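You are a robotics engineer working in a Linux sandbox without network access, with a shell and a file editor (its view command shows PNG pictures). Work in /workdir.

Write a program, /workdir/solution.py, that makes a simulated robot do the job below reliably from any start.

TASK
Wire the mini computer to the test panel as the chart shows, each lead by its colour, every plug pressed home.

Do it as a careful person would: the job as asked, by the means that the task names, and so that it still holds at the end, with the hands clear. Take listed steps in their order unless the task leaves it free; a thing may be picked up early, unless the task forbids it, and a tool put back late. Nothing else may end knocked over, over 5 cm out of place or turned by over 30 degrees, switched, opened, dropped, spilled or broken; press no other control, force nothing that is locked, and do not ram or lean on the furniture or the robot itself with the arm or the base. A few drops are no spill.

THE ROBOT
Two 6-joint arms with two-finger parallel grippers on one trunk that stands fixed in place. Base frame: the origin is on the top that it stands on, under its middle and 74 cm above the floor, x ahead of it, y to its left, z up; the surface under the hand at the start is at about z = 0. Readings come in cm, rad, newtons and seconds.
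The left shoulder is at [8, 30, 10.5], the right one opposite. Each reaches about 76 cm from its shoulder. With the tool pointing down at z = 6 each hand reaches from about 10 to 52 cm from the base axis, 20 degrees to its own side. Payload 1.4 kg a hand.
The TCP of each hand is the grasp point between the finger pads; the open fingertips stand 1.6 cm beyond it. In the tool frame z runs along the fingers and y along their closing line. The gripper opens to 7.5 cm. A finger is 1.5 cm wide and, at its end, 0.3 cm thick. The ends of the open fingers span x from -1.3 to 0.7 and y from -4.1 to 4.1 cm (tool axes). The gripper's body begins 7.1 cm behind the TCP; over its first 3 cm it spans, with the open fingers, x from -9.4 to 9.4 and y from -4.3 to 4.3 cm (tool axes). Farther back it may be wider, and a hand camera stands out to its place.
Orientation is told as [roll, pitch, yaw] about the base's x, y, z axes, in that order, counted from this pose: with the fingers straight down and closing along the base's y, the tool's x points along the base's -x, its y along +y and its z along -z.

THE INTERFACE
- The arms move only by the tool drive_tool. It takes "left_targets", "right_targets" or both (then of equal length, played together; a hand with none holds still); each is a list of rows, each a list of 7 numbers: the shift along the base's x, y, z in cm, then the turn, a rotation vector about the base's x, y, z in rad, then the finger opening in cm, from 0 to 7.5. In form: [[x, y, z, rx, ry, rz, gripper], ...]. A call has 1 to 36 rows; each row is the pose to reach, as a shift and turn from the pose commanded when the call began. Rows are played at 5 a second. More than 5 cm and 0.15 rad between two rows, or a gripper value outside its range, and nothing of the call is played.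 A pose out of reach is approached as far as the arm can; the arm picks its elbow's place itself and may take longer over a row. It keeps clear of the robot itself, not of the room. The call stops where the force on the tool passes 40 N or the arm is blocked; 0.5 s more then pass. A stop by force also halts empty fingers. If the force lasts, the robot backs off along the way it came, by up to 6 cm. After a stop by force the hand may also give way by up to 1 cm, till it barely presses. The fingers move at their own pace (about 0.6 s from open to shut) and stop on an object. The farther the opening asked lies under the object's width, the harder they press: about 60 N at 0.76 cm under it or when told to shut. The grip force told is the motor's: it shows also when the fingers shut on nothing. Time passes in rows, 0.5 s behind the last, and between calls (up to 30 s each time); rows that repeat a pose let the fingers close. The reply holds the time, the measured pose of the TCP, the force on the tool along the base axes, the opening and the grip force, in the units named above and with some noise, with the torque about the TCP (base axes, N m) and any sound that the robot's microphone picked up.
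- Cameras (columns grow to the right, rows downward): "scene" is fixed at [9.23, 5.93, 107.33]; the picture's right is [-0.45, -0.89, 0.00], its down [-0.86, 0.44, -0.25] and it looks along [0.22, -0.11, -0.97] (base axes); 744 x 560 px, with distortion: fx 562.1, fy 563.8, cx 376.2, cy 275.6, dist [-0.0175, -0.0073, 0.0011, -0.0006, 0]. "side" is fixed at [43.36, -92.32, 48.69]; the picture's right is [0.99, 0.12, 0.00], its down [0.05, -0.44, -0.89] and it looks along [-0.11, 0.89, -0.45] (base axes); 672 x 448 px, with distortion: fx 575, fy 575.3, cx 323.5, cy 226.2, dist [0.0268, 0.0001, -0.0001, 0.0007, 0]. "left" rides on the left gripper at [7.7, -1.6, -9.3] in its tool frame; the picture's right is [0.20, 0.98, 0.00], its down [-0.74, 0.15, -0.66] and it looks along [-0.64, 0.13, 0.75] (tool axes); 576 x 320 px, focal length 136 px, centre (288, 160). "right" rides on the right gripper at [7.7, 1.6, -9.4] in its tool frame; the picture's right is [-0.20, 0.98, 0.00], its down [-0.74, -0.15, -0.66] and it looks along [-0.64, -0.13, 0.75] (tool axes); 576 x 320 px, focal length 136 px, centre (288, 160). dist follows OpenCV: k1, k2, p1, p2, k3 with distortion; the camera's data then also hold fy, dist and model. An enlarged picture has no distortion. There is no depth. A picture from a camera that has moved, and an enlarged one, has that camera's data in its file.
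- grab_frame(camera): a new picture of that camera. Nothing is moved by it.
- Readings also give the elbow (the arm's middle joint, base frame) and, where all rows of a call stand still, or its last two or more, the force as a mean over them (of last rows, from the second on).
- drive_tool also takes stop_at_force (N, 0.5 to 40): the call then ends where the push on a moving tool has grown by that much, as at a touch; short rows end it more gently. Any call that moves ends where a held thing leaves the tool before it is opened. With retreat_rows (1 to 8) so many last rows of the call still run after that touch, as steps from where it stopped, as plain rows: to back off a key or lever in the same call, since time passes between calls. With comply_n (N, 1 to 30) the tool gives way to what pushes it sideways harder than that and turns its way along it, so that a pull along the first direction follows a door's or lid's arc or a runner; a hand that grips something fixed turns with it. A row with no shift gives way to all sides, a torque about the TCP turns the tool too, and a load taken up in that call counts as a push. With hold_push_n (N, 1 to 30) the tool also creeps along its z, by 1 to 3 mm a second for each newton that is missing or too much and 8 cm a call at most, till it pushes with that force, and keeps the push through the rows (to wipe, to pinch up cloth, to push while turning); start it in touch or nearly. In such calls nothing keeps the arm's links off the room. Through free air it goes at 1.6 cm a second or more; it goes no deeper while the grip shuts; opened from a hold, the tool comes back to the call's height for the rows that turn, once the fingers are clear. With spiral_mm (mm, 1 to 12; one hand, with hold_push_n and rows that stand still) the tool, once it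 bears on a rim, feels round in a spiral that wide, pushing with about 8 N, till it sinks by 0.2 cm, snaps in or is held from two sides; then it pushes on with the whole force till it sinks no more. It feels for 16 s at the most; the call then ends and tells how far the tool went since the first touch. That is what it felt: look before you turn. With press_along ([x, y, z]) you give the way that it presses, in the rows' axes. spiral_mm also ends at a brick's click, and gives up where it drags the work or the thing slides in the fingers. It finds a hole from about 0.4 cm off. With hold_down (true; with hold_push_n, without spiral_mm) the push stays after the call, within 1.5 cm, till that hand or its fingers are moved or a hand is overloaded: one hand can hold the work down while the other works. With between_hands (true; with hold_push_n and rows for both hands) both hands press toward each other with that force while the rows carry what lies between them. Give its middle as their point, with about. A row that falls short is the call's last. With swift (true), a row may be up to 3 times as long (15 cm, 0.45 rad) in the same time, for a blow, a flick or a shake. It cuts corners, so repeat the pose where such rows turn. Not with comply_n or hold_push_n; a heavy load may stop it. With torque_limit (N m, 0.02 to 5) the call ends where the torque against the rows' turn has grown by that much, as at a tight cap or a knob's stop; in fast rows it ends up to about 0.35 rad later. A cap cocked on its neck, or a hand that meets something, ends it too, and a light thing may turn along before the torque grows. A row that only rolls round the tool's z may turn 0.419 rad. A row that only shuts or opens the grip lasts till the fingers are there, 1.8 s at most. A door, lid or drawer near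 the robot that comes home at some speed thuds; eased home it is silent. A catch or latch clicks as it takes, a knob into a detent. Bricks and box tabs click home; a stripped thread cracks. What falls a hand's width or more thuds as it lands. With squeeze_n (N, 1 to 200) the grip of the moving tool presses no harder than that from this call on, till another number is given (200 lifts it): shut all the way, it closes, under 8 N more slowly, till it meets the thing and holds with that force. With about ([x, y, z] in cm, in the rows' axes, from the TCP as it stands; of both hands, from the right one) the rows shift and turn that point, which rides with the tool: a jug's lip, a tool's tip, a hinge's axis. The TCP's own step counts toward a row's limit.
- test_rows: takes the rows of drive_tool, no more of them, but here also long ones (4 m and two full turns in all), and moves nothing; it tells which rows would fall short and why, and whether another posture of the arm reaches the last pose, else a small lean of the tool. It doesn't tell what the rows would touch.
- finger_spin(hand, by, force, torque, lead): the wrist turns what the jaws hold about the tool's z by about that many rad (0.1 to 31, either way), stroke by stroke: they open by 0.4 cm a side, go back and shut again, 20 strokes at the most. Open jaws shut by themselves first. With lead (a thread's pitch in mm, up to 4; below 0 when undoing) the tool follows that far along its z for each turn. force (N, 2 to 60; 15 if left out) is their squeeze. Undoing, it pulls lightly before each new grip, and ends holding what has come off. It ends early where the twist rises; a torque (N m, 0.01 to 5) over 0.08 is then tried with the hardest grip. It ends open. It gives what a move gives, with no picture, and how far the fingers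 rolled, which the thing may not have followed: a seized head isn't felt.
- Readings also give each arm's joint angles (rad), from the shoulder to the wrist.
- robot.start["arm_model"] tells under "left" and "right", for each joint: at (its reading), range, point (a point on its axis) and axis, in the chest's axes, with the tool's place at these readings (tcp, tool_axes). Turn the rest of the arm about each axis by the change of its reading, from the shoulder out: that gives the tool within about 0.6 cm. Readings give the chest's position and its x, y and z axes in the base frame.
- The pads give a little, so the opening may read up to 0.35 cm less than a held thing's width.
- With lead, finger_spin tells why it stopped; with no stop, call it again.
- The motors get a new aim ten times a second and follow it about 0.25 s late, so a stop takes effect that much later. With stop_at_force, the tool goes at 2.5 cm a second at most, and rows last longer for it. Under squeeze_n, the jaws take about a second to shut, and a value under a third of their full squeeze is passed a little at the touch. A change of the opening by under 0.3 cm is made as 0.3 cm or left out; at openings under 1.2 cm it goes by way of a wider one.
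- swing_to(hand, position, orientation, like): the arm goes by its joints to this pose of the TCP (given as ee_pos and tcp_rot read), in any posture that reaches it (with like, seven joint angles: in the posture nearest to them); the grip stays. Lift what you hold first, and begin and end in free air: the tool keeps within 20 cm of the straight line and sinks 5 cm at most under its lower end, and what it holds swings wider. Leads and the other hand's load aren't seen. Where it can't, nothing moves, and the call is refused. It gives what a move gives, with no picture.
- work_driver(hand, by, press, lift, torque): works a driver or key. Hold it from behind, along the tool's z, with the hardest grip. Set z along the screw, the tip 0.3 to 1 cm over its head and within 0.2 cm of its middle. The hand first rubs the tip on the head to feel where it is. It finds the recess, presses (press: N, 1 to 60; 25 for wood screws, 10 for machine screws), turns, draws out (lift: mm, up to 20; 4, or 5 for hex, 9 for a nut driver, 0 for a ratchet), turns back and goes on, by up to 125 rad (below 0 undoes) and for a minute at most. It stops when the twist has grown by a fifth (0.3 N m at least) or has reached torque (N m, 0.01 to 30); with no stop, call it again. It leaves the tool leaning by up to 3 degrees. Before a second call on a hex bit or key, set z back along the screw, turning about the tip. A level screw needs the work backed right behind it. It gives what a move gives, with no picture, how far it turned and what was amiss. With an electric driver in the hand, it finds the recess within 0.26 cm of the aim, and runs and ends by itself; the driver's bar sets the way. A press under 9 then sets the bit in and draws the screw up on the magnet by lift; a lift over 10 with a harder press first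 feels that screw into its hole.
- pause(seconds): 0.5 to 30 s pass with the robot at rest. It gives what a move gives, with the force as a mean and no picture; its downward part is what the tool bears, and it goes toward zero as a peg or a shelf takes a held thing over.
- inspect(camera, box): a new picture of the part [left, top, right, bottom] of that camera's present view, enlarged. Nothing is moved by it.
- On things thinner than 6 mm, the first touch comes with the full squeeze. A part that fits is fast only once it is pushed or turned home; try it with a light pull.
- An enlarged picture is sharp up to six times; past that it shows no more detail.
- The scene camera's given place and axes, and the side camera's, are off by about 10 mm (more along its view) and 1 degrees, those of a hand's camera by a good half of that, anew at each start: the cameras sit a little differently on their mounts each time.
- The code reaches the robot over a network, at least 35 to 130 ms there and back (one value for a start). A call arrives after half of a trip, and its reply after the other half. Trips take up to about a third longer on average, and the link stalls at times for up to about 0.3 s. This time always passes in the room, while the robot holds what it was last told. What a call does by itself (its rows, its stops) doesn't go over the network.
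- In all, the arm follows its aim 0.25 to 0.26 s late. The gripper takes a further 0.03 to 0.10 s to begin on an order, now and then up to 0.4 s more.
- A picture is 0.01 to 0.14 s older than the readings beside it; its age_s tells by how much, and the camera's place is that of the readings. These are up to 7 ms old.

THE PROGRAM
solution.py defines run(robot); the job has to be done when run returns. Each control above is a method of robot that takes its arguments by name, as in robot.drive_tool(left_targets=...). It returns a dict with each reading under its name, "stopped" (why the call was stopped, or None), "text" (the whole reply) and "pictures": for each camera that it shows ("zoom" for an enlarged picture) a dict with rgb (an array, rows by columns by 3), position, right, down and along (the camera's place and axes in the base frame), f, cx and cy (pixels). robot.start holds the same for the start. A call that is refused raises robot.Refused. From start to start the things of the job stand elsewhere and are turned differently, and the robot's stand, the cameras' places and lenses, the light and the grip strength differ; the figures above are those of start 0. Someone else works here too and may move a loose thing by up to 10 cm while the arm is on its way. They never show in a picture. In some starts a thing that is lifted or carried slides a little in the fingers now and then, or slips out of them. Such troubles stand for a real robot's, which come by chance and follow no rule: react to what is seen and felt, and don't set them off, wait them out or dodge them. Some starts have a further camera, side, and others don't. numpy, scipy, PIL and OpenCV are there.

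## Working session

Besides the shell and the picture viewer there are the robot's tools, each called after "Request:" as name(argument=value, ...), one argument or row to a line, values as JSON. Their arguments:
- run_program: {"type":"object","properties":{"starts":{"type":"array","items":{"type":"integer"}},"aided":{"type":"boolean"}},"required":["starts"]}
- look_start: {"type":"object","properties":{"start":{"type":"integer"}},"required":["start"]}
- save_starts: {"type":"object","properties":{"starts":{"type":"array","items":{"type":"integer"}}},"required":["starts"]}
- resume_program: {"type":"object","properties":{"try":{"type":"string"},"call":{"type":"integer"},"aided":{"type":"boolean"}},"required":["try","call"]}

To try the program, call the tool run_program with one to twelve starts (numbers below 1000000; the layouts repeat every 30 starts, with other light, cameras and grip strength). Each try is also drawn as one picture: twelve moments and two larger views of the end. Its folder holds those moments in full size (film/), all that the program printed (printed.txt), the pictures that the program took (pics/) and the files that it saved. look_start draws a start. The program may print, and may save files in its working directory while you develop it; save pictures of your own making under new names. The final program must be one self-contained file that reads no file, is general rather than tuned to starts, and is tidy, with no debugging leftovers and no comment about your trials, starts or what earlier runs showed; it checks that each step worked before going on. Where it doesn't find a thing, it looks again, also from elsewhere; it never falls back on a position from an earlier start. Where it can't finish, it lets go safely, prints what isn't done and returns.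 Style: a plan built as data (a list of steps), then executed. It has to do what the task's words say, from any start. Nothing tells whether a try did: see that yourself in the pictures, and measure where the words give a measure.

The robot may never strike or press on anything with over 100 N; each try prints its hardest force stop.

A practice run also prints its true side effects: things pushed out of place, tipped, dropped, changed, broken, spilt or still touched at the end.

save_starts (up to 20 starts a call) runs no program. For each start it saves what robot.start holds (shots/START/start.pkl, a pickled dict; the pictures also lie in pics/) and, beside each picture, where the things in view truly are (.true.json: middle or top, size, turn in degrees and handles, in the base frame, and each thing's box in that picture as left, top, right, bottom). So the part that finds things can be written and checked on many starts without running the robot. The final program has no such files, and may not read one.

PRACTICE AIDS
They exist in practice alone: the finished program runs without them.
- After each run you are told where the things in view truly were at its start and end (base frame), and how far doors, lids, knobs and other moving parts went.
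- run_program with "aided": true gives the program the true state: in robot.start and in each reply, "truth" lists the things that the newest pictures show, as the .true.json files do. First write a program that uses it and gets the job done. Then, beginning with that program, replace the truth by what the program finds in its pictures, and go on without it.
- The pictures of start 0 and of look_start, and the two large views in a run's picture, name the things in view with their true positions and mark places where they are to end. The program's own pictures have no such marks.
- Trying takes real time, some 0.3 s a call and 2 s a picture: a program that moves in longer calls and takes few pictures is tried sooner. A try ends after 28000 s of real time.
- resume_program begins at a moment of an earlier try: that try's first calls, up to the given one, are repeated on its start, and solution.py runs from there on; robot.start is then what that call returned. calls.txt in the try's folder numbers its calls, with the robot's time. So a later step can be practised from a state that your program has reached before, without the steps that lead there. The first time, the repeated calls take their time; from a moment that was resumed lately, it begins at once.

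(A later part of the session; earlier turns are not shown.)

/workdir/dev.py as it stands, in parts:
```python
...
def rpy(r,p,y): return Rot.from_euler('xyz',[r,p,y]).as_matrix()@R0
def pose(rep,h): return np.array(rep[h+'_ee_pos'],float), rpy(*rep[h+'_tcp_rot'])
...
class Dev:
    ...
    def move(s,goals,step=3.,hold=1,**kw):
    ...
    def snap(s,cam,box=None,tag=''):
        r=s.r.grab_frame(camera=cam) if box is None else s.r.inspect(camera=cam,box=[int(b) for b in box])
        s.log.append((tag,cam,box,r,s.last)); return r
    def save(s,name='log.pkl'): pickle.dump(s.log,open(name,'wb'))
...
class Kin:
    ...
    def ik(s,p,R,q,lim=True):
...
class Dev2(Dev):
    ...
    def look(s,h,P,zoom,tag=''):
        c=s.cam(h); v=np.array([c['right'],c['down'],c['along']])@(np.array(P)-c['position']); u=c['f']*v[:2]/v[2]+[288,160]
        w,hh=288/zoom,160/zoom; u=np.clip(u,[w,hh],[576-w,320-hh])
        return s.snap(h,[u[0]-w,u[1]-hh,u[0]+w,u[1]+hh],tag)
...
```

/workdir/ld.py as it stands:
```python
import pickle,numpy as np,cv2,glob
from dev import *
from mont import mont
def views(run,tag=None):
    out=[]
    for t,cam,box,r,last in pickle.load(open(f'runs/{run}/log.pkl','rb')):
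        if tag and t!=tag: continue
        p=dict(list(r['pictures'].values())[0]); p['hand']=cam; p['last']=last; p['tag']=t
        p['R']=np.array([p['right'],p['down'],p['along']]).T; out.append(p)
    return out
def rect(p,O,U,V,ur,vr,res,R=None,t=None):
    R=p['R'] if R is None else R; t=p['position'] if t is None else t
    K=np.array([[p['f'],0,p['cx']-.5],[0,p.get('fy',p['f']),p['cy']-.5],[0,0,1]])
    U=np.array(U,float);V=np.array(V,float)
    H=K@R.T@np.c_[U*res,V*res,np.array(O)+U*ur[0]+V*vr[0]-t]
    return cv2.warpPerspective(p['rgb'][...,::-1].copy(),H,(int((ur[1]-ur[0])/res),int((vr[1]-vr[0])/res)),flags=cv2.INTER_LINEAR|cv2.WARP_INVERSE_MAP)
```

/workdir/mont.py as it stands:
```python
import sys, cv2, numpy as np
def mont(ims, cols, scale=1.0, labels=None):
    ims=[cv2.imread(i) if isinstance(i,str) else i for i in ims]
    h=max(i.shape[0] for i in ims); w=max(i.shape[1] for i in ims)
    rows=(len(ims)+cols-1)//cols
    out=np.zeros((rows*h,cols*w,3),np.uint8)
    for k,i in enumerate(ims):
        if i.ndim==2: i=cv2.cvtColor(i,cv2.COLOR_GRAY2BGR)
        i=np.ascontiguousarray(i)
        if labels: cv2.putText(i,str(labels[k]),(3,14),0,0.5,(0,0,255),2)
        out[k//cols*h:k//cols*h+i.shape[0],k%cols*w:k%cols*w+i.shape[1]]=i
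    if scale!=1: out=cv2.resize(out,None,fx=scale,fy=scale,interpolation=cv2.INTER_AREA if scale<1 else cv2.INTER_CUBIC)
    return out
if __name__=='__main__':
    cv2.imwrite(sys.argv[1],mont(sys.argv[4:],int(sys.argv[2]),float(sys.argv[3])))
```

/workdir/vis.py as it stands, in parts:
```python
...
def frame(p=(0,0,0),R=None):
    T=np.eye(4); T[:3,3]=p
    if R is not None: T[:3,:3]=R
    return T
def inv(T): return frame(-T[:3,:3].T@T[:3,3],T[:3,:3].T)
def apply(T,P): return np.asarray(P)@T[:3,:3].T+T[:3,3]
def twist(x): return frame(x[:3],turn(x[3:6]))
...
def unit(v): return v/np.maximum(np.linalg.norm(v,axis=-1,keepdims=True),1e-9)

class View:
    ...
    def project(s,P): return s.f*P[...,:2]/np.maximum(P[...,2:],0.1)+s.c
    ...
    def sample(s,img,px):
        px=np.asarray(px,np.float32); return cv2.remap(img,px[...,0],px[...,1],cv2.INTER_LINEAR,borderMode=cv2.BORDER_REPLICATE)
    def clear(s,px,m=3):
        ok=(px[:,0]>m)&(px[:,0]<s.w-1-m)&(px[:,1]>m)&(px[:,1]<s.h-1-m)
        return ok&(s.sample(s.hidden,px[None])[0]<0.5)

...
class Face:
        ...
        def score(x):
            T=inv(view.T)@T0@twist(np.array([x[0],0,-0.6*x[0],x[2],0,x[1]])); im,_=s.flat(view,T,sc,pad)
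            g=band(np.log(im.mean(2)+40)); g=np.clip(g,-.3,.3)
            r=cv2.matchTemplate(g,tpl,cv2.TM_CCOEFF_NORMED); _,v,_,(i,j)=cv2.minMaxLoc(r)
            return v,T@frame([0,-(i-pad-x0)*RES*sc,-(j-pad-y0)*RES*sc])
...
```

View /workdir/v/a.png

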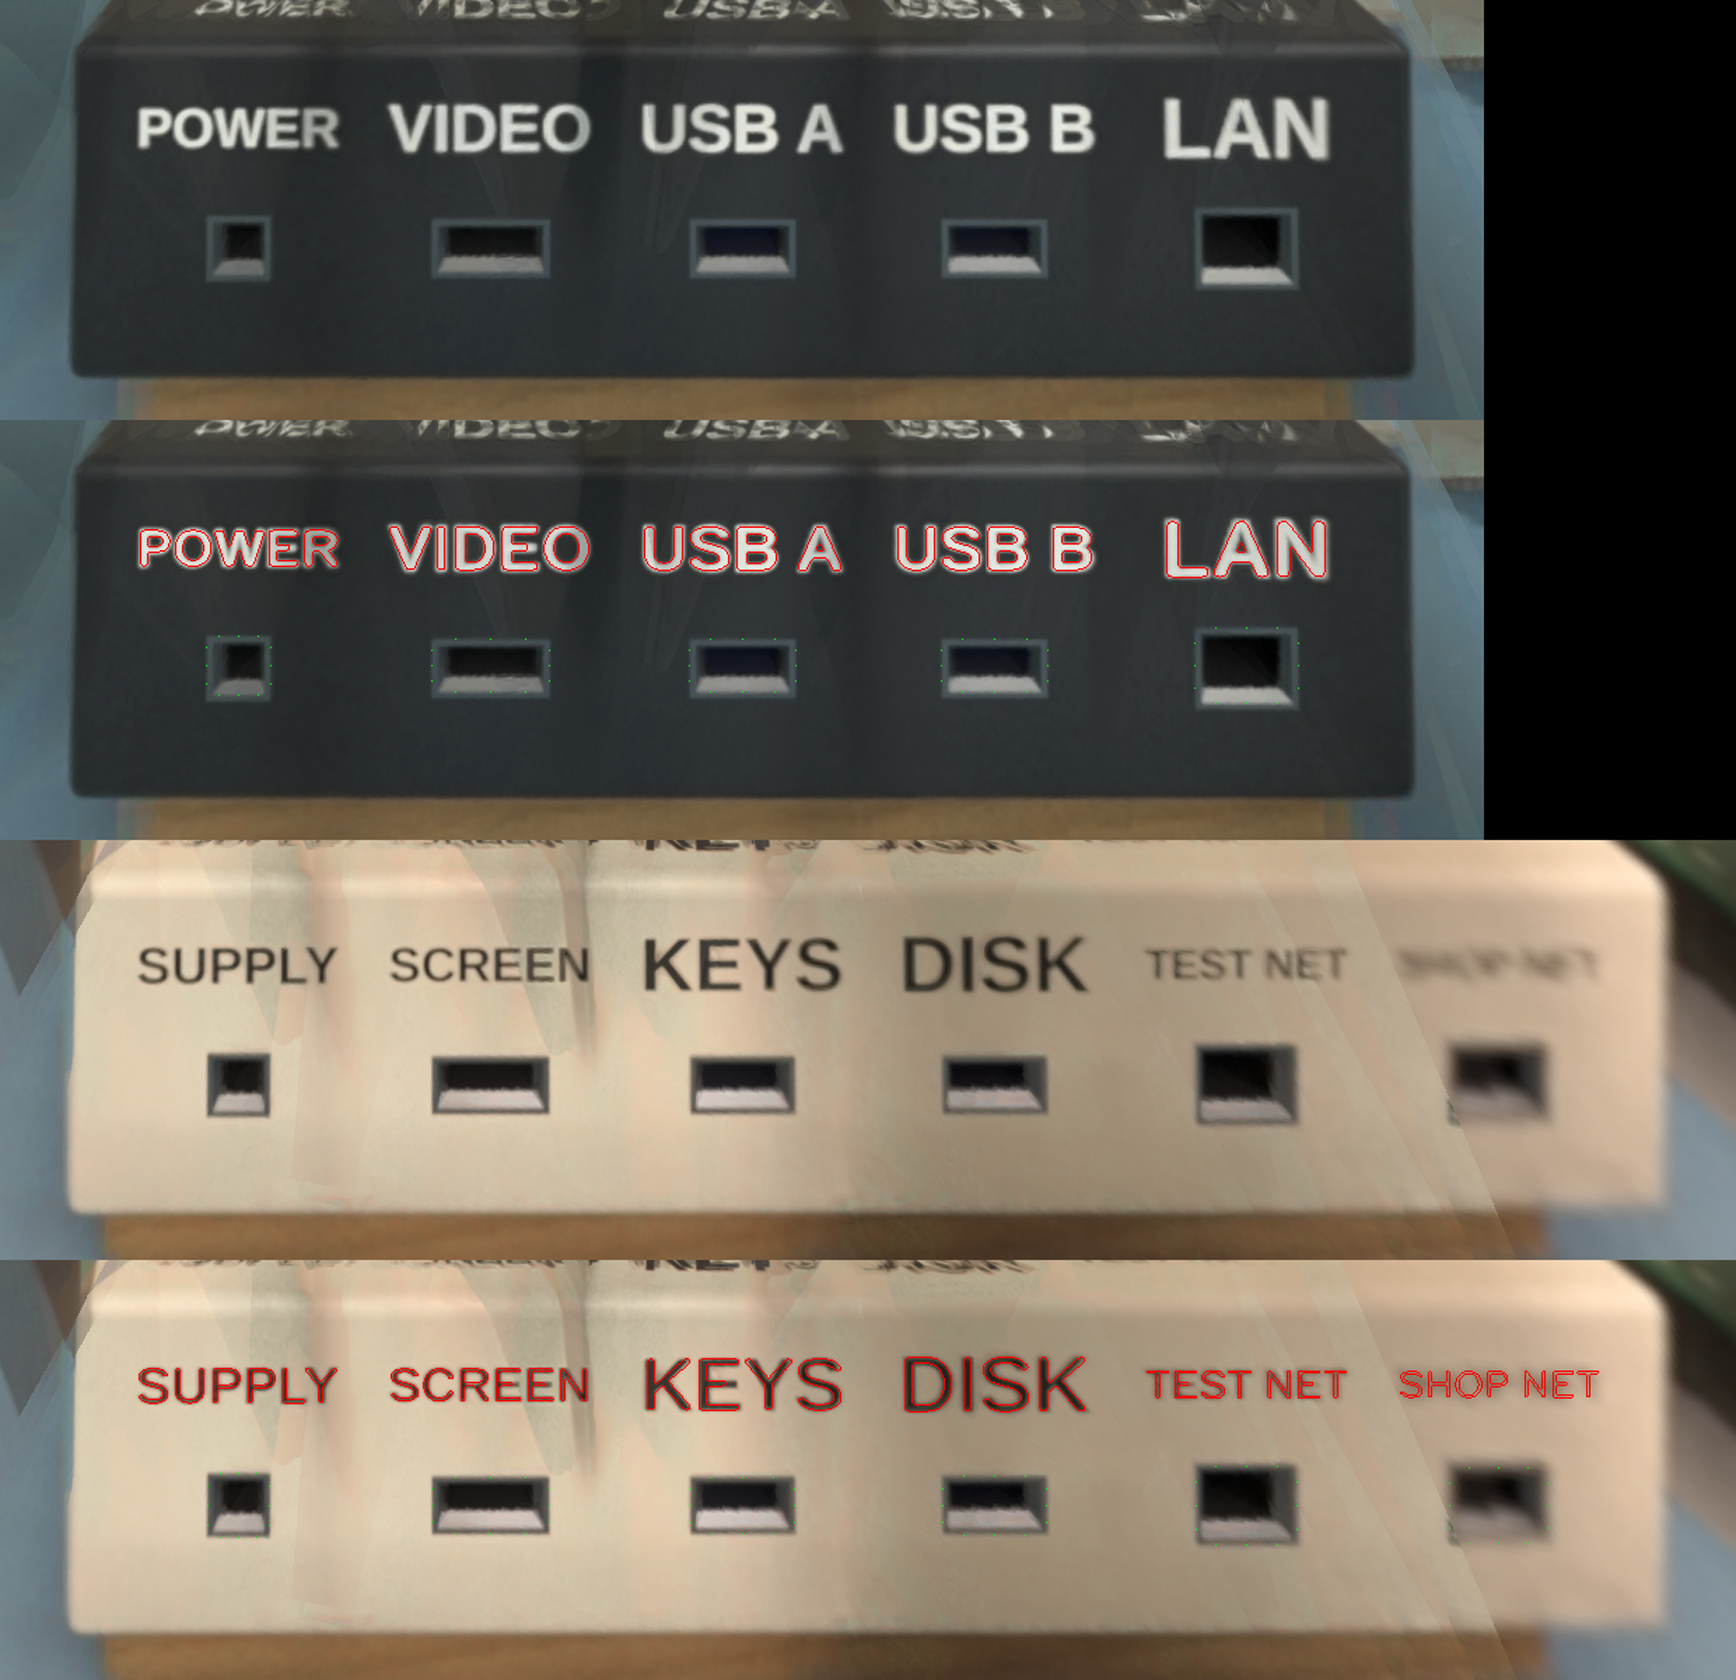

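```bash
cd /workdir; cat >> vis.py <<'E'

def hull(view,P):
    px=view.project(P); k=cv2.convexHull(px.astype(np.float32),returnPoints=False,clockwise=False)[:,0]
    return k,px[k]
def inside(poly,px,margin):
    n=unit(np.roll(poly,-1,0)-poly); d=px[:,None]-poly[None]
    return (d[...,0]*n[:,1]-d[...,1]*n[:,0]).max(1)<margin
def outline(view,parts,T,step,cover=None,margin=3):
    """Points along the silhouette: part number, the two corners each lies between, share, pixel, outward normal."""
    hulls=[hull(view,apply(T,P)) for P in parts]; out=[]
    for i,(k,poly) in enumerate(hulls):
        d=np.roll(poly,-1,0)-poly; L=np.linalg.norm(d,axis=1); c=np.r_[0,np.cumsum(L)]
        s=np.arange(step/2,min(c[-1],6000),step); e=np.searchsorted(c,s,side='right')-1; f=(s-c[e])/L[e]
        px=poly[e]+d[e]*f[:,None]; n=unit(d[e])@np.array([[0,-1],[1,0]]); a,b=k[e],np.roll(k,-1)[e]
        z=apply(T,parts[i])[:,2]; f=f*z[a]/(f*z[a]+(1-f)*z[b])
        ok=view.clear(px) if len(px) else np.zeros(0,bool)
        for j,(_,other) in enumerate(hulls):
            if j!=i and (cover is None or j in cover[i]): ok&=~inside(other,px+n*margin*.7,margin*.3)
        out.append((np.full(ok.sum(),i),a[ok],b[ok],f[ok],px[ok],n[ok]))
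    return [np.concatenate(x) for x in zip(*out)]
def points_of(parts,part,a,b,f):
    first=np.r_[0,np.cumsum([len(p) for p in parts])][part]; P=np.concatenate(parts)
    return P[first+a]*(1-f[:,None])+P[first+b]*f[:,None]
def find_edges(view,like,px,n,reach):
    """Moves each point along its normal to where `like` falls off."""
    ds=np.arange(-reach-4,reach+4.1,.5); t=n[:,::-1]*[1,-1]
    g=px[:,None,None]+ds[None,:,None,None]*n[:,None,None]+np.array([-1.5,0,1.5])[None,None,:,None]*t[:,None,None]
    g=g.reshape(len(px),-1,2)
    c=np.sqrt(view.sample(view.rgb,g).reshape(len(px),-1,3,3).mean(2)+10); l=view.sample(like,g).reshape(len(px),-1,3).mean(2)
    grad=np.linalg.norm(c[:,10:-6]+c[:,9:-7]-c[:,6:-10]-c[:,7:-9],axis=2); fall=(l[:,:-16]+l[:,2:-14]+l[:,4:-12]-l[:,16:]-l[:,14:-2]-l[:,12:-4])/3
    ds=ds[8:-8]; score=np.sqrt(grad)*np.clip(fall,0,None)*np.exp(-.5*(ds/reach)**2); i=np.arange(len(px)); j=score.argmax(1)
    near=np.abs(np.arange(len(ds))-j[:,None])<=3; j=(grad*near).argmax(1); ok=(j>0)&(j<len(ds)-1)&(fall[i,j]>.2); j=np.clip(j,1,len(ds)-2)
    off=ds[j]+.5*np.clip(.5*(grad[i,j-1]-grad[i,j+1])/(grad[i,j-1]-2*grad[i,j]+grad[i,j+1]-1e-9),-1,1)
    return px+n*off[:,None],ok&(grad[i,j]>.5)
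def finger_parts(levels,gap):
    out=[]
    for sg in (1,-1):
        rings=[np.array([[xf,0,z],[xb,0,z],[xb2,t,z],[xf2,t,z]])*[1,sg,1]+[0,sg*gap/2,0] for z,xf,xb,t,xf2,xb2 in levels]
        out+=[np.r_[a,b] for a,b in zip(rings,rings[1:])]
    return out
def dark_like(view):
    g=cv2.GaussianBlur(view.rgb,(0,0),.8); mat=np.median(g[:view.h//3].reshape(-1,3),0); g=g/mat
    return np.clip((1.22-g[...,2]*.0-(g[...,2]/g[...,0])*.0-g[...,2]*1.4),0,1)
E
cat > fmodel.py <<'E'
from ld import *; from vis import *
from scipy.optimize import least_squares
np.set_printoptions(precision=3,suppress=True,linewidth=200)
LV=np.array([[1.6,-.6,0,.3,-.55,-.05],[.4,-1.2,.5,.5,-.9,.3],[-.3,-1.3,.7,.7,-1,.4],[-5,-1.9,1.3,3.2,-1.6,1.0]])
def tool(v): return frame(*pose(v['last'],v['hand']))
data=[];M=[]
for run in ('008_start0','008_start2'):
    for h in ('left','right'):
        vs=[v for v in views(run) if v['hand']==h and v['tag'][:4]=='fing']
        M.append(inv(View(vs[0]).T)@tool(vs[0]))
        for v in vs: V=View(v); V.like=dark_like(V); data.append((V,len(M)-1,v['last'][h+'_finger_gap']))
X=np.zeros((len(M),6)); L=LV.copy()
for m in range(len(M)):
    best=[]
    for dx in np.arange(-1,1.01,.2):
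      for dy in np.arange(-1,1.01,.2):
       for dz in np.arange(-1,1.01,.5):
        sc=0
        for V,mm,g in data:
            if mm!=m or V.f<400: continue
            T=frame([dx,dy,dz])@M[m]; o=outline(V,finger_parts(L,g),T,12); sc+=np.mean(V.sample(V.like,(o[4]-o[5]*6)[None])-V.sample(V.like,(o[4]+o[5]*6)[None]))
        best.append((sc,dx,dy,dz))
    X[m,:3]=max(best)[1:]
for reach in (14,10,6,4,3,2,2):
    obs=[]
    for V,m,g in data:
        parts=finger_parts(L,g); o=outline(V,parts,twist(X[m])@M[m],5); Q,ok=find_edges(V,V.like,o[4],o[5],max(2,reach*V.f/800))
        ok&=points_of(parts,*o[:4])[:,2]>-4.3; obs.append(([a[ok] for a in o],Q[ok]))
    def res(p):
        l=p[:24].reshape(4,6); x=p[24:].reshape(-1,6); out=[((l-LV)/np.array([[.002,.3,.3,.2,.3,.3]]+[[.5]*6]*2+[[.002]+[1]*5])).ravel(),(x/[.5,.5,.5,.004,.004,.004]).ravel(),(l[:,1]+l[:,2]+.6)/[.01,.05,.05,.2],(l[:,4]+l[:,5]+.6)/.1]
        for (V,m,g),(o,Q) in zip(data,obs): out.append(((V.project(apply(twist(x[m])@M[m],points_of(finger_parts(l,g),*o[:4])))-Q)*o[5]).sum(1)/1.0)
        return np.concatenate(out)
    sol=least_squares(res,np.r_[L.ravel(),X.ravel()],loss='soft_l1',f_scale=.7,max_nfev=15); L=sol.x[:24].reshape(4,6); X=sol.x[24:].reshape(-1,6); print(np.median(abs(sol.fun)),len(sol.fun))
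print(L.round(2).tolist());print(X)
ims=[]
for (V,m,g),(o,Q) in list(zip(data,obs))[5:15]:
    im=V.rgb[...,::-1].astype(np.uint8).copy()
    for p in outline(V,finger_parts(L,g),twist(X[m])@M[m],3)[4]: im[int(round(p[1])),int(round(p[0]))]=(0,0,255)
    ims.append(im)
cv2.imwrite('v/a.png',mont([ims[i] for i in (0,2,4,5,7,9)],3))
E
time python3 fmodel.py
```

```text
0.8164878185576185 1699
0.6107795172878128 2024
0.46588640886726074 2011
0.3911642642733679 2044
0.37255939450461883 2093
0.34038429911562224 2127
0.3295074036424799 2221
[[1.6, -0.34, -0.25, 0.2, -1.08, 0.87], [0.09, -1.67, 0.95, 0.61, -1.1, 0.5], [-0.84, -2.17, 0.44, 0.61, -1.37, 0.78], [-5.0, -4.03, -1.38, 2.36, -1.36, 0.76]]
[[-0.581 -0.14  -0.307 -0.025  0.019  0.009]
 [-0.697  0.187 -0.761  0.006 -0.004  0.006]
 [-0.331  0.713  0.364  0.049  0.018  0.009]
 [ 0.139 -0.384 -0.16   0.006 -0.005  0.003]]
real	0m16.742s
user	0m22.378s
sys	0m0.204s
```

View /workdir/v/a.png

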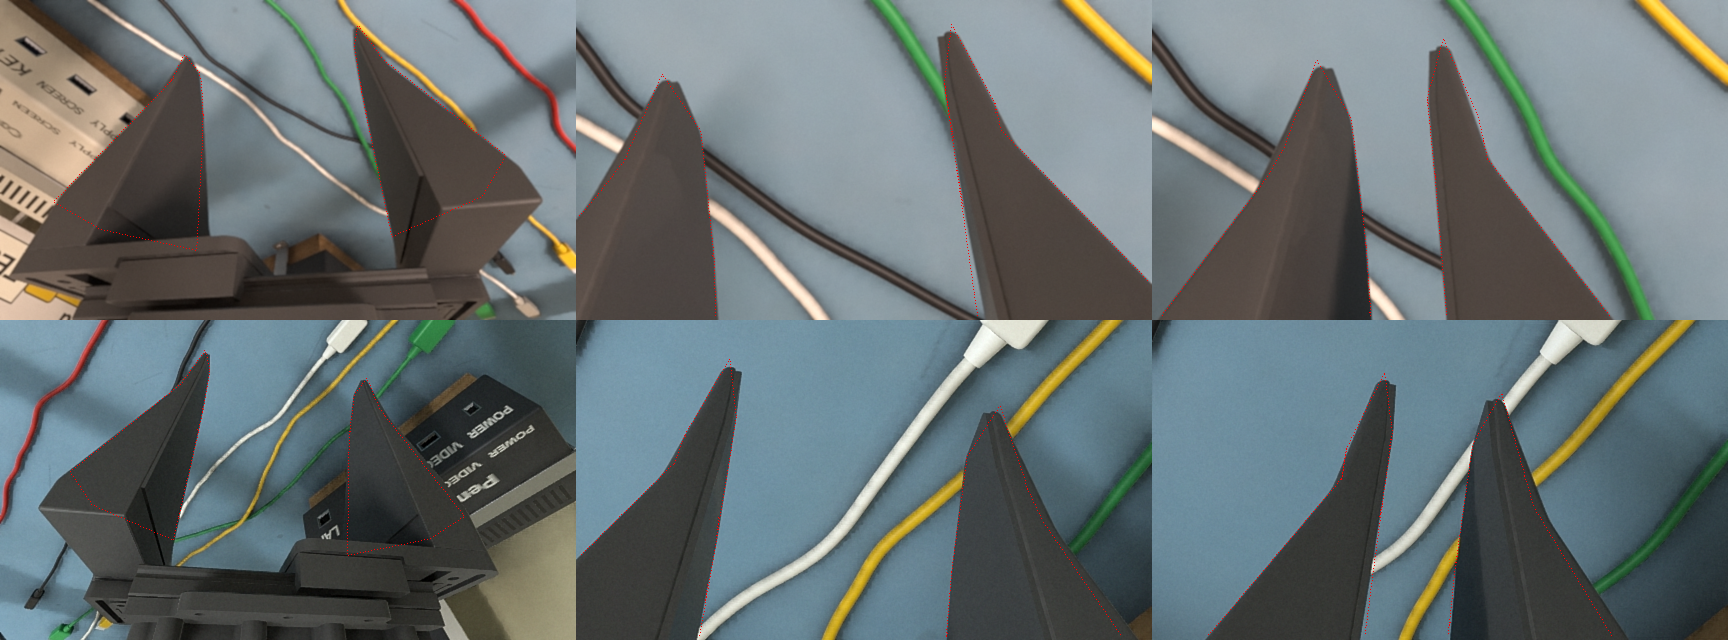

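```bash
cd /workdir; python3 - <<'E'
import re
s=open('vis.py').read()
a=s.index('def finger_parts'); 
s=s[:a]+'''def finger_parts(levels,gap):
    out=[]
    for sg in (1,-1):
        rings=[np.array([[-a,0,z],[a,0,z],[b,t,z],[-b,t,z]])*[1,sg,1]+[-.3,sg*gap/2,0] for z,a,t,b in levels]
        out+=[np.r_[a,b] for a,b in zip(rings,rings[1:])]
    return out
def dark_like(view):
    g=cv2.GaussianBlur(view.rgb,(0,0),.8); mat=np.median(g[:view.h//3].reshape(-1,3),0)
    return np.clip(1.4-1.4*g[...,2]/mat[2],0,1)
'''
open('vis.py','w').write(s)
s=open('fmodel.py').read()
s=re.sub(r'LV=.*','LV=np.array([[1.6,.25,.25,.25],[.4,.8,.42,.6],[-.5,.95,.6,.7],[-5,1.6,2.6,1.3]])',s,1)
s=s.replace("l=p[:24].reshape(4,6); x=p[24:].reshape(-1,6); out=[((l-LV)/np.array([[.002,.3,.3,.2,.3,.3]]+[[.5]*6]*2+[[.002]+[1]*5])).ravel(),(x/[.5,.5,.5,.004,.004,.004]).ravel(),(l[:,1]+l[:,2]+.6)/[.01,.05,.05,.2],(l[:,4]+l[:,5]+.6)/.1]",
"l=p[:16].reshape(4,4); x=p[16:].reshape(-1,6); out=[]; pri=np.r_[((l-LV)/np.array([[.002,.05,.05,.05]]+[[.1]*4]*2+[[.002]+[.2]*3])).ravel(),(x/[.5,.5,.5,.004,.004,.004]).ravel()]")
s=s.replace("return np.concatenate(out)","r=np.concatenate(out); return np.r_[r*(1+(r/1.)**2)**-.3,pri]").replace(",loss='soft_l1',f_scale=.7","").replace("sol.x[:24].reshape(4,6)","sol.x[:16].reshape(4,4)").replace("sol.x[24:]","sol.x[16:]")
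s=s.replace("(14,10,6,4,3,2,2)","(14,14,10,10,6,6,4,4,3,2,2)").replace("twist(X[m])@M[m],5)","twist(X[m])@M[m],3)")
open('fmodel.py','w').write(s)
E
time python3 fmodel.py
```

```text
0.64850033959212 3062
0.6229732598139263 3677
0.5873709594138272 3837
0.41879929262397064 4204
0.42649530778469624 4118
0.4278114890371859 4145
0.39642583665542375 3834
0.38140815337868356 3883
0.32845656624250186 3709
0.30616911488523785 3393
0.3017402979008439 3424
[[1.6, 0.2, 0.22, 1.04], [0.17, 1.05, 0.48, 1.06], [-1.45, 1.81, 0.77, 1.06], [-5.0, 1.39, 2.26, 1.04]]
[[-0.294  0.058 -0.074  0.004 -0.003  0.006]
 [-0.721  0.014 -0.48   0.008 -0.003  0.003]
 [-0.012  0.106  0.655  0.018 -0.006 -0.002]
 [ 0.059 -0.561  0.122  0.008  0.002 -0.   ]]<stdin>:16: DeprecationWarning: 'count' is passed as positional argument

real	0m28.311s
user	0m44.085s
sys	0m0.182s
```

View /workdir/v/a.png

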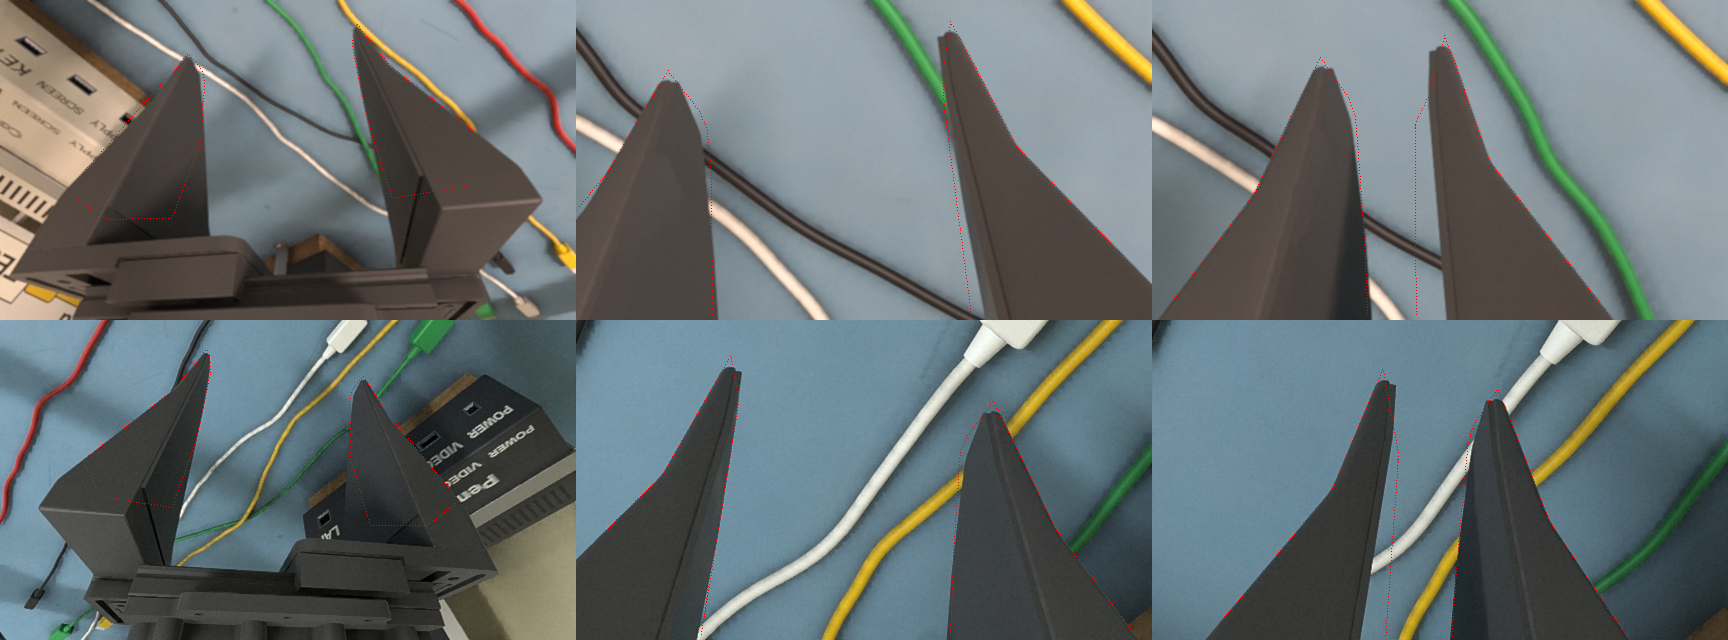

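```bash
cd /workdir; cat > solution.py <<'E'
import sys,os,io; sys.path.insert(0,'/workdir')
import numpy as np
from dev import *
def run(robot):
    sys.stdout=open('out.txt','w')
    d=Dev2(robot); A=np.array; H=('left','right'); S={'left':1,'right':-1}
    d.move({k:(A([33,S[k]*30,16.]),rpy(0,0,0),7.5) for k in H})
    d.move({'left':(A([26,10,9.]),rpy(0,-0.5,-1.5),7.5),'right':(A([26,-6,8.]),rpy(0,0,0),1.5)})
    d.look('left',pose(d.last,'right')[0]+[0,0,2],2.2,'other')
    d.move({'left':(A([26,12,9.]),rpy(0,-0.5,-1.5),7.5),'right':(A([26,-6,8.]),rpy(0,0,1.5),1.5)})
    d.look('left',pose(d.last,'right')[0]+[0,0,2],2.2,'other')
    d.move({k:(A([24,S[k]*20,10.]),rpy(0,0.3,-S[k]*1.3),7.5) for k in H})
    for g in (7.5,5,3,1.5):
        d.move({k:(d.cmd[k][0],d.cmd[k][1],g) for k in H},hold=3)
        for k in H: d.snap(k,[180,125,396,245],'fing'); d.snap(k,[216,128,360,208] if g>4 else [240,132,336,185],'fing6')
    d.save()
E
```

```text
(no output)
```

Request:
run_program(
  starts=[3,4,5],
)

```text
start 3: the program ran to its end; ended at 18 s after 26 calls; force stops 0; side effects: none; picture: runs/009_start3/film.png
truly, at the start (base frame, cm): black test lead middle [31.9, 6.3, 0.3]; black lead plug middle [31.7, 38.5, 0.6], turned 0.0 degrees; black lead plug middle [31.7, -25.9, 0.6], turned -179.0 degrees; green test lead middle [37.5, 2.3, 0.3]; green lead plug middle [38.8, 34.7, 0.6], turned -2.0 degrees; green lead plug middle [36.3, -30.0, 0.6], turned 178.0 degrees; red test lead middle [16.3, -1.7, 0.2]; red lead plug middle [14.9, 30.8, 0.5], turned 2.0 degrees; red lead plug middle [17.7, -34.1, 0.5], turned -178.0 degrees; white test lead middle [30.2, -9.7, 0.3]; white lead plug middle [30.6, 22.7, 0.7], turned -3.0 degrees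; white lead plug middle [30.8, -42.0, 0.5], turned 180.0 degrees; yellow test lead middle [25.9, -1.0, 0.3]; yellow lead plug middle [30.4, 31.1, 0.6], turned -9.0 degrees; yellow lead plug middle [21.4, -33.2, 0.6], turned 172.0 degrees; thumb nut middle [25.2, -52.3, 1.6], turned 180.0 degrees
truly, at the end (base frame, cm): black test lead middle [31.9, 6.3, 0.3]; black lead plug middle [31.7, 38.5, 0.6], turned 0.0 degrees; black lead plug middle [31.7, -25.9, 0.6], turned -179.0 degrees; green test lead middle [37.5, 2.3, 0.3]; green lead plug middle [38.8, 34.7, 0.6], turned -2.0 degrees; green lead plug middle [36.3, -30.0, 0.6], turned 178.0 degrees; red test lead middle [16.3, -1.7, 0.2]; red lead plug middle [14.9, 30.8, 0.5], turned 2.0 degrees; red lead plug middle [17.7, -34.1, 0.5], turned -178.0 degrees; white test lead middle [30.2, -9.7, 0.3]; white lead plug middle [30.6, 22.7, 0.7], turned -3.0 degrees; white lead plug middle [30.8, -42.0, 0.5], turned 180.0 degrees; yellow test lead middle [25.9, -1.0, 0.3]; yellow lead plug middle [30.4, 31.1, 0.6], turned -9.0 degrees; yellow lead plug middle [21.4, -33.2, 0.6], turned 172.0 degrees; thumb nut middle [25.2, -52.3, 1.6], turned 180.0 degrees

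start 4: the program ran to its end; ended at 19 s after 26 calls; force stops 0; side effects: none; picture: runs/009_start4/film.png
truly, at the start (base frame, cm): black test lead middle [17.8, -0.1, 0.3]; black lead plug middle [22.4, 31.9, 0.6], turned -9.0 degrees; black lead plug middle [11.9, -32.0, 0.6], turned 166.0 degrees; green test lead middle [30.3, 5.5, 0.3]; green lead plug middle [33.8, 37.2, 0.6], turned -3.0 degrees; green lead plug middle [26.7, -25.9, 0.6], turned 178.0 degrees; red test lead middle [13.4, -6.6, 0.2]; red lead plug middle [12.8, 25.8, 0.5], turned 1.0 degrees; red lead plug middle [14.3, -39.0, 0.5], turned -178.0 degrees; white test lead middle [30.2, -6.4, 0.2]; white lead plug middle [30.0, 25.4, 0.5], turned -10.0 degrees; white lead plug middle [29.7, -38.4, 0.5], turned -179.0 degrees; yellow test lead middle [18.2, -0.1, 0.3]; yellow lead plug middle [16.9, 31.7, 0.6], turned -5.0 degrees; yellow lead plug middle [19.4, -32.0, 0.6], turned -179.0 degrees; new mainboard middle [34.5, -56.5, 4.2], turned -90.0 degrees
truly, at the end (base frame, cm): black test lead middle [17.8, -0.1, 0.3]; black lead plug middle [22.4, 31.9, 0.6], turned -9.0 degrees; black lead plug middle [11.9, -32.0, 0.6], turned 166.0 degrees; green test lead middle [30.3, 5.5, 0.3]; green lead plug middle [33.8, 37.2, 0.6], turned -3.0 degrees; green lead plug middle [26.7, -25.9, 0.6], turned 178.0 degrees; red test lead middle [13.4, -6.6, 0.2]; red lead plug middle [12.8, 25.8, 0.5], turned 1.0 degrees; red lead plug middle [14.3, -39.0, 0.5], turned -178.0 degrees; white test lead middle [30.2, -6.4, 0.2]; white lead plug middle [30.0, 25.4, 0.5], turned -10.0 degrees; white lead plug middle [29.7, -38.4, 0.5], turned -179.0 degrees; yellow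 test lead middle [18.2, -0.1, 0.3]; yellow lead plug middle [16.9, 31.7, 0.6], turned -5.0 degrees; yellow lead plug middle [19.4, -32.0, 0.6], turned -179.0 degrees; thumb nut middle [20.2, -47.3, 1.6], turned 180.0 degrees

start 5: the program ran to its end; ended at 19 s after 26 calls; force stops 0; side effects: none; picture: runs/009_start5/film.png
truly, at the start (base frame, cm): black test lead middle [24.9, -6.1, 0.3]; black lead plug middle [23.4, 26.1, 0.6], turned 12.0 degrees; black lead plug middle [25.6, -38.4, 0.6], turned -178.0 degrees; green test lead middle [34.8, -9.5, 0.3]; green lead plug middle [32.9, 22.8, 0.6], turned 4.0 degrees; green lead plug middle [36.9, -41.8, 0.6], turned -176.0 degrees; red test lead middle [12.5, -16.0, 0.2]; red lead plug middle [10.8, 16.4, 0.5], turned 3.0 degrees; red lead plug middle [14.2, -48.4, 0.5], turned -177.0 degrees; white test lead middle [29.6, -14.3, 0.2]; white lead plug middle [29.0, 18.1, 0.5], turned 1.0 degrees; white lead plug middle [30.3, -46.7, 0.5], turned -179.0 degrees; yellow test lead middle [20.8, -15.7, 0.3]; yellow lead plug middle [21.2, 16.8, 0.6], turned -1.0 degrees; yellow lead plug middle [19.4, -48.2, 0.6], turned 177.0 degrees; wiring chart middle [61.5, -10.3, 17.9], turned -92.0 degrees
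truly, at the end (base frame, cm): black test lead middle [24.9, -6.1, 0.3]; black lead plug middle [23.4, 26.1, 0.6], turned 12.0 degrees; black lead plug middle [25.6, -38.4, 0.6], turned -178.0 degrees; green test lead middle [34.8, -9.5, 0.3]; green lead plug middle [32.9, 22.8, 0.6], turned 4.0 degrees; green lead plug middle [36.9, -41.8, 0.6], turned -176.0 degrees; red test lead middle [12.5, -16.0, 0.2]; red lead plug middle [10.8, 16.4, 0.5], turned 3.0 degrees; red lead plug middle [14.2, -48.4, 0.5], turned -177.0 degrees; white test lead middle [29.6, -14.3, 0.2]; white lead plug middle [29.0, 18.1, 0.5], turned 1.0 degrees; white lead plug middle [30.3, -46.7, 0.5], turned -179.0 degrees; yellow test lead middle [20.8, -15.7, 0.3]; yellow lead plug middle [21.2, 16.8, 0.6], turned -1.0 degrees; yellow lead plug middle [19.4, -48.2, 0.6], turned 177.0 degrees; wiring chart middle [61.5, -10.3, 17.9], turned -92.0 degrees
```

```bash
cd /workdir; python3 - <<'E'
from ld import *
V=views('009_start3','other')
cv2.imwrite('v/a.png',mont([cv2.convertScaleAbs(v['rgb'][::-1,::-1,::-1],alpha=1.6) for v in V],2,1.6))
E
```

```text
(no output)
```

View /workdir/v/a.png

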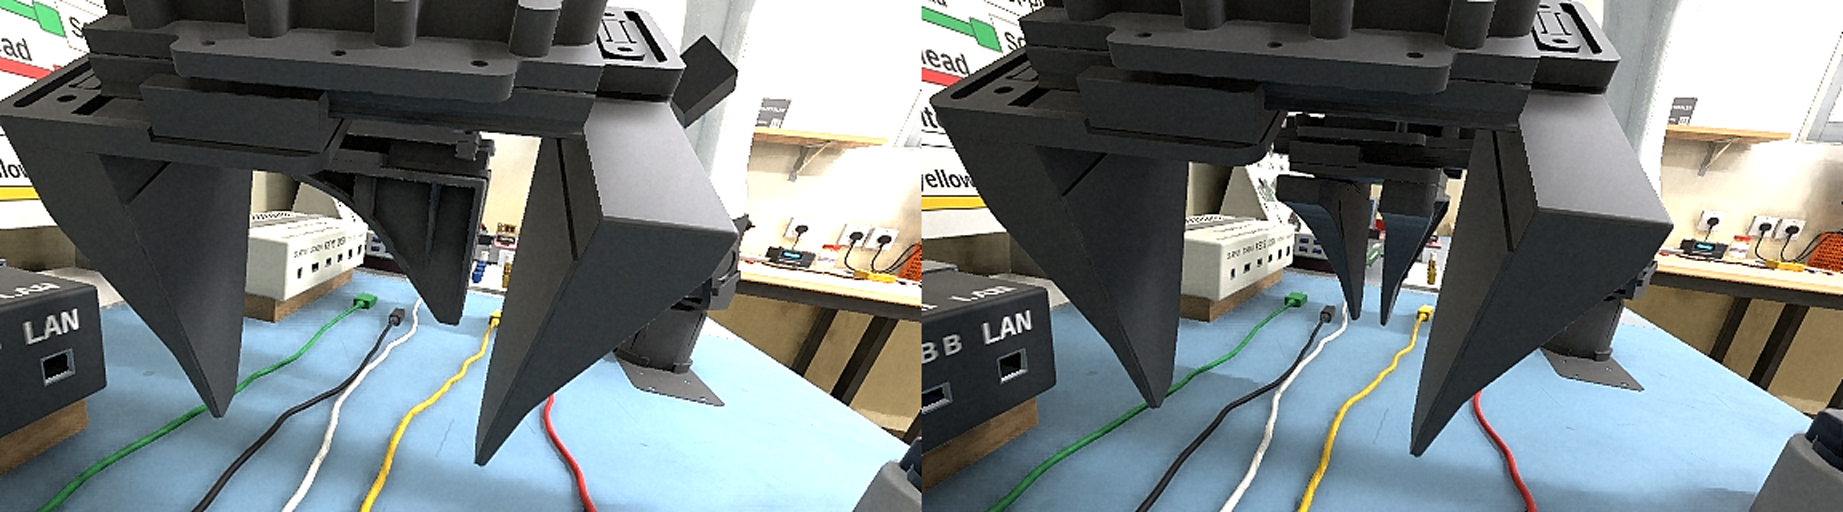

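```bash
cd /workdir; python3 - <<'E'
from ld import *
ims=[]
for run in ('009_start3','009_start4'):
    v=views(run,'other')[0]; p,R=pose(v['last'],'right')
    im=rect(v,p+R[:,1]*0.75,R[:,0],R[:,2],(-9,5),(-9,4),0.025); im=cv2.convertScaleAbs(im,alpha=2.0)
    for x in range(0,560,40): cv2.line(im,(x,0),(x,520),(0,0,255) if x==360 else (0,200,200),1); cv2.line(im,(0,x),(560,x),(0,0,255) if x==360 else (0,200,200),1)
    ims.append(im)
cv2.imwrite('v/a.png',mont(ims,2))
E
```

```text
(no output)
```

View /workdir/v/a.png

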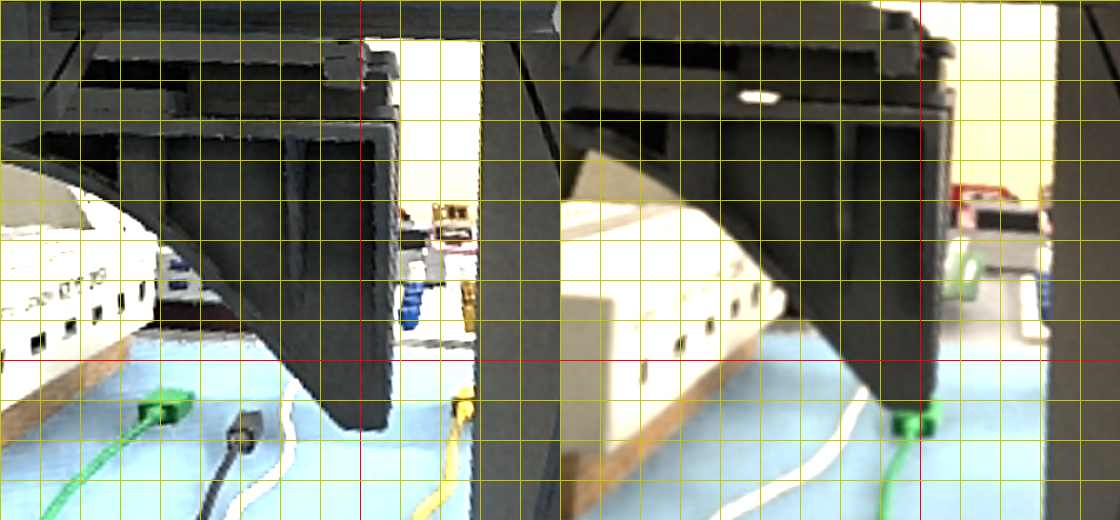

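```bash
cd /workdir; cat > reach.py <<'E'
from ld import *; import json
st=pickle.load(open('shots/0/start.pkl','rb')); K={h:Kin(st,h) for h in('left','right')}
def feas(h,P,yaw,pit):
    R=rpy(0,-pit,yaw); p=np.array([P[0],P[1],0.1])-R@[.6,0,1.6]
    w=p-R[:,2]*16.5; az=np.arctan2(w[1]-(30 if h=='left' else -30),w[0]-6); q=K[h].at.copy(); q[0]=az*K[h].ax[0,2]; q[5]=0
    q,e=K[h].ik(p,R,q); m=np.minimum(q-K[h].lim[:,0],K[h].lim[:,1]-q)
    return e<.05 and m.min()>.06,q
def plugs(s):
    th={}
    for f in glob.glob(f'shots/{s}/pics/*.true.json'):
        for t in json.load(open(f))['things']:
            if 'plug' in t['name']: th[(t['name'].split()[0],'left' if t['centre'][1]>0 else 'right')]=t
    return th
if __name__=='__main__':
    for h,sg in(('left',1),):
      for name,yaw,pit in (('p25 y90',90,25),('p25 y70',70,25),('p25 y45',45,25),('p0 y90',90,0),('rev p0',-90,0)):
        print(name)
        for y in range(50,5,-4): print('%3d'%y,''.join('#' if feas(h,(x,y*sg),np.radians(yaw*sg),np.radians(pit))[0] else ('o' if feas('right',(x,y),np.radians(yaw),np.radians(pit))[0] else '.') for x in range(10,46,2)))
    for off in (0,15,25):
        n={'left':0,'right':0}
        for s in range(30):
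            for (c,h),t in plugs(s).items():
                yaw=(t['yaw']+90+180)%360-180; yaw-=np.sign(yaw)*off
                n[h]+=feas(h,t['centre'],np.radians(yaw),np.radians(25))[0]
        print(off,n)
E
python3 reach.py > v/r.txt; head -60 v/r.txt | pr -5 -t -w 130; tail -3 v/r.txt
```

```text
p25 y90			    6 oooooooooooooooooo     10 oooooooooooo######     14 ooo###############	 18 ......############
 50 ##################	  p25 y70		      6 oooooooooooooo####     10 oooo##############	 14 ooooo......#######
 46 ##################	   50 ##################    p25 y45		      	6 ooooo#############	 10 oooooooooo.....###
 42 ##################	   46 ##################     50 ##################    p0 y90			  6 ooooooooooooo.....
 38 ##################	   42 ##################     46 ##################     50 ##################	rev p0
 34 ##################	   38 ##################     42 ##################     46 ##################	 50 ...............###
 30 ..################	   34 ##################     38 ##################     42 ##################	 46 ...........#######
 26 ooooo..###########	   30 .#################     34 ##################     38 ##################	 42 ......############
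 22 oooooooooo..######	   26 ooo###############     30 .#################     34 ##################	 38 ..################
 18 oooooooooooooo...#	   22 ooooo#############     26 .#################     30 ##################	 34 ##################
 14 oooooooooooooooo..	   18 ooooooo###########     22 oo################     26 ##################	 30 ##################
 10 oooooooooooooooooo	   14 ooooooooo#########     18 ooo###############     22 ..################	 26 ##################
0 {'left': np.int64(96), 'right': np.int64(139)}
15 {'left': np.int64(123), 'right': np.int64(144)}
25 {'left': np.int64(127), 'right': np.int64(147)}
```

```bash
cd /workdir; python3 - <<'E'
import re
s=open('vis.py').read()
s=s.replace("np.array([[-a,0,z],[a,0,z],[b,t,z],[-b,t,z]])*[1,sg,1]+[-.3,sg*gap/2,0] for z,a,t,b in levels","np.array([[a,0,z],[b,0,z],[b,t,z],[a,t*.5,z]])*[1,sg,1]+[0,sg*gap/2,0] for z,a,b,t in levels")
open('vis.py','w').write(s)
s=open('fmodel.py').read()
s=re.sub(r'LV=.*','LV=np.array([[1.6,-.6,.6,.25],[-.4,-2.4,.7,.6],[-3.7,-5.3,.8,1.9],[-5.3,-8,.85,2.5]])',s,count=1)
s=s.replace("[[.002,.05,.05,.05]]","[[.002,.1,.002,.05]]").replace("[[.1]*4]*2","[[.2]*4,[.002,.2,.1,.2]]").replace("('008_start0','008_start2')","('008_start0','008_start2','009_start3','009_start4','009_start5')")
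s=s.replace("twist(X[m])@M[m],3)","twist(X[m])@M[m],6)",1).replace("(14,14,10,10,6,6,4,4,3,2,2)","(14,10,6,4,3,2,2)").replace("max_nfev=15","max_nfev=6").replace(">-4.3",">-3.6").replace("np.arange(-1,1.01,.2)","np.arange(-1.2,1.21,.3)").replace("np.arange(-1,1.01,.5)","(-.7,0,.7)").replace("o[5]*6","o[5]*9")
s=s.replace("[5:15]","[10:]").replace("(0,2,4,5,7,9)","(2,4,10,17,27,45)")
open('fmodel.py','w').write(s)
E
time python3 fmodel.py
```

```text
0.41783835876206465 8342
0.2995692245619177 8553
0.25750722051128544 8115
0.22887709292552547 7745
0.21066349713142404 7601
0.19888574116900112 7488
0.1967638350590271 7453
[[1.6, -0.55, 0.6, 0.29], [-1.11, -2.71, 0.61, 0.77], [-3.7, -4.34, 0.61, 1.85], [-5.3, -8.0, 0.85, 2.5]]
[[-0.303  0.142 -0.443  0.     0.     0.004]
 [-0.774  0.068 -0.822  0.003 -0.001  0.005]
 [ 0.001  0.177  0.273  0.012 -0.005 -0.004]
 [ 0.074 -0.486 -0.286  0.002 -0.002  0.003]
 [ 0.192 -0.288  0.907 -0.009  0.004  0.003]
 [ 0.191  0.089  0.347  0.002  0.002 -0.007]
 [ 0.489 -0.487  0.164 -0.005  0.011  0.006]
 [-0.093 -0.261 -0.087  0.001 -0.002 -0.004]
 [-0.221 -0.217  0.002 -0.011 -0.002  0.004]
 [ 0.495 -0.165  0.034 -0.001  0.008  0.004]]
real	0m49.580s
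user	0m55.681s
sys	0m0.533s
```

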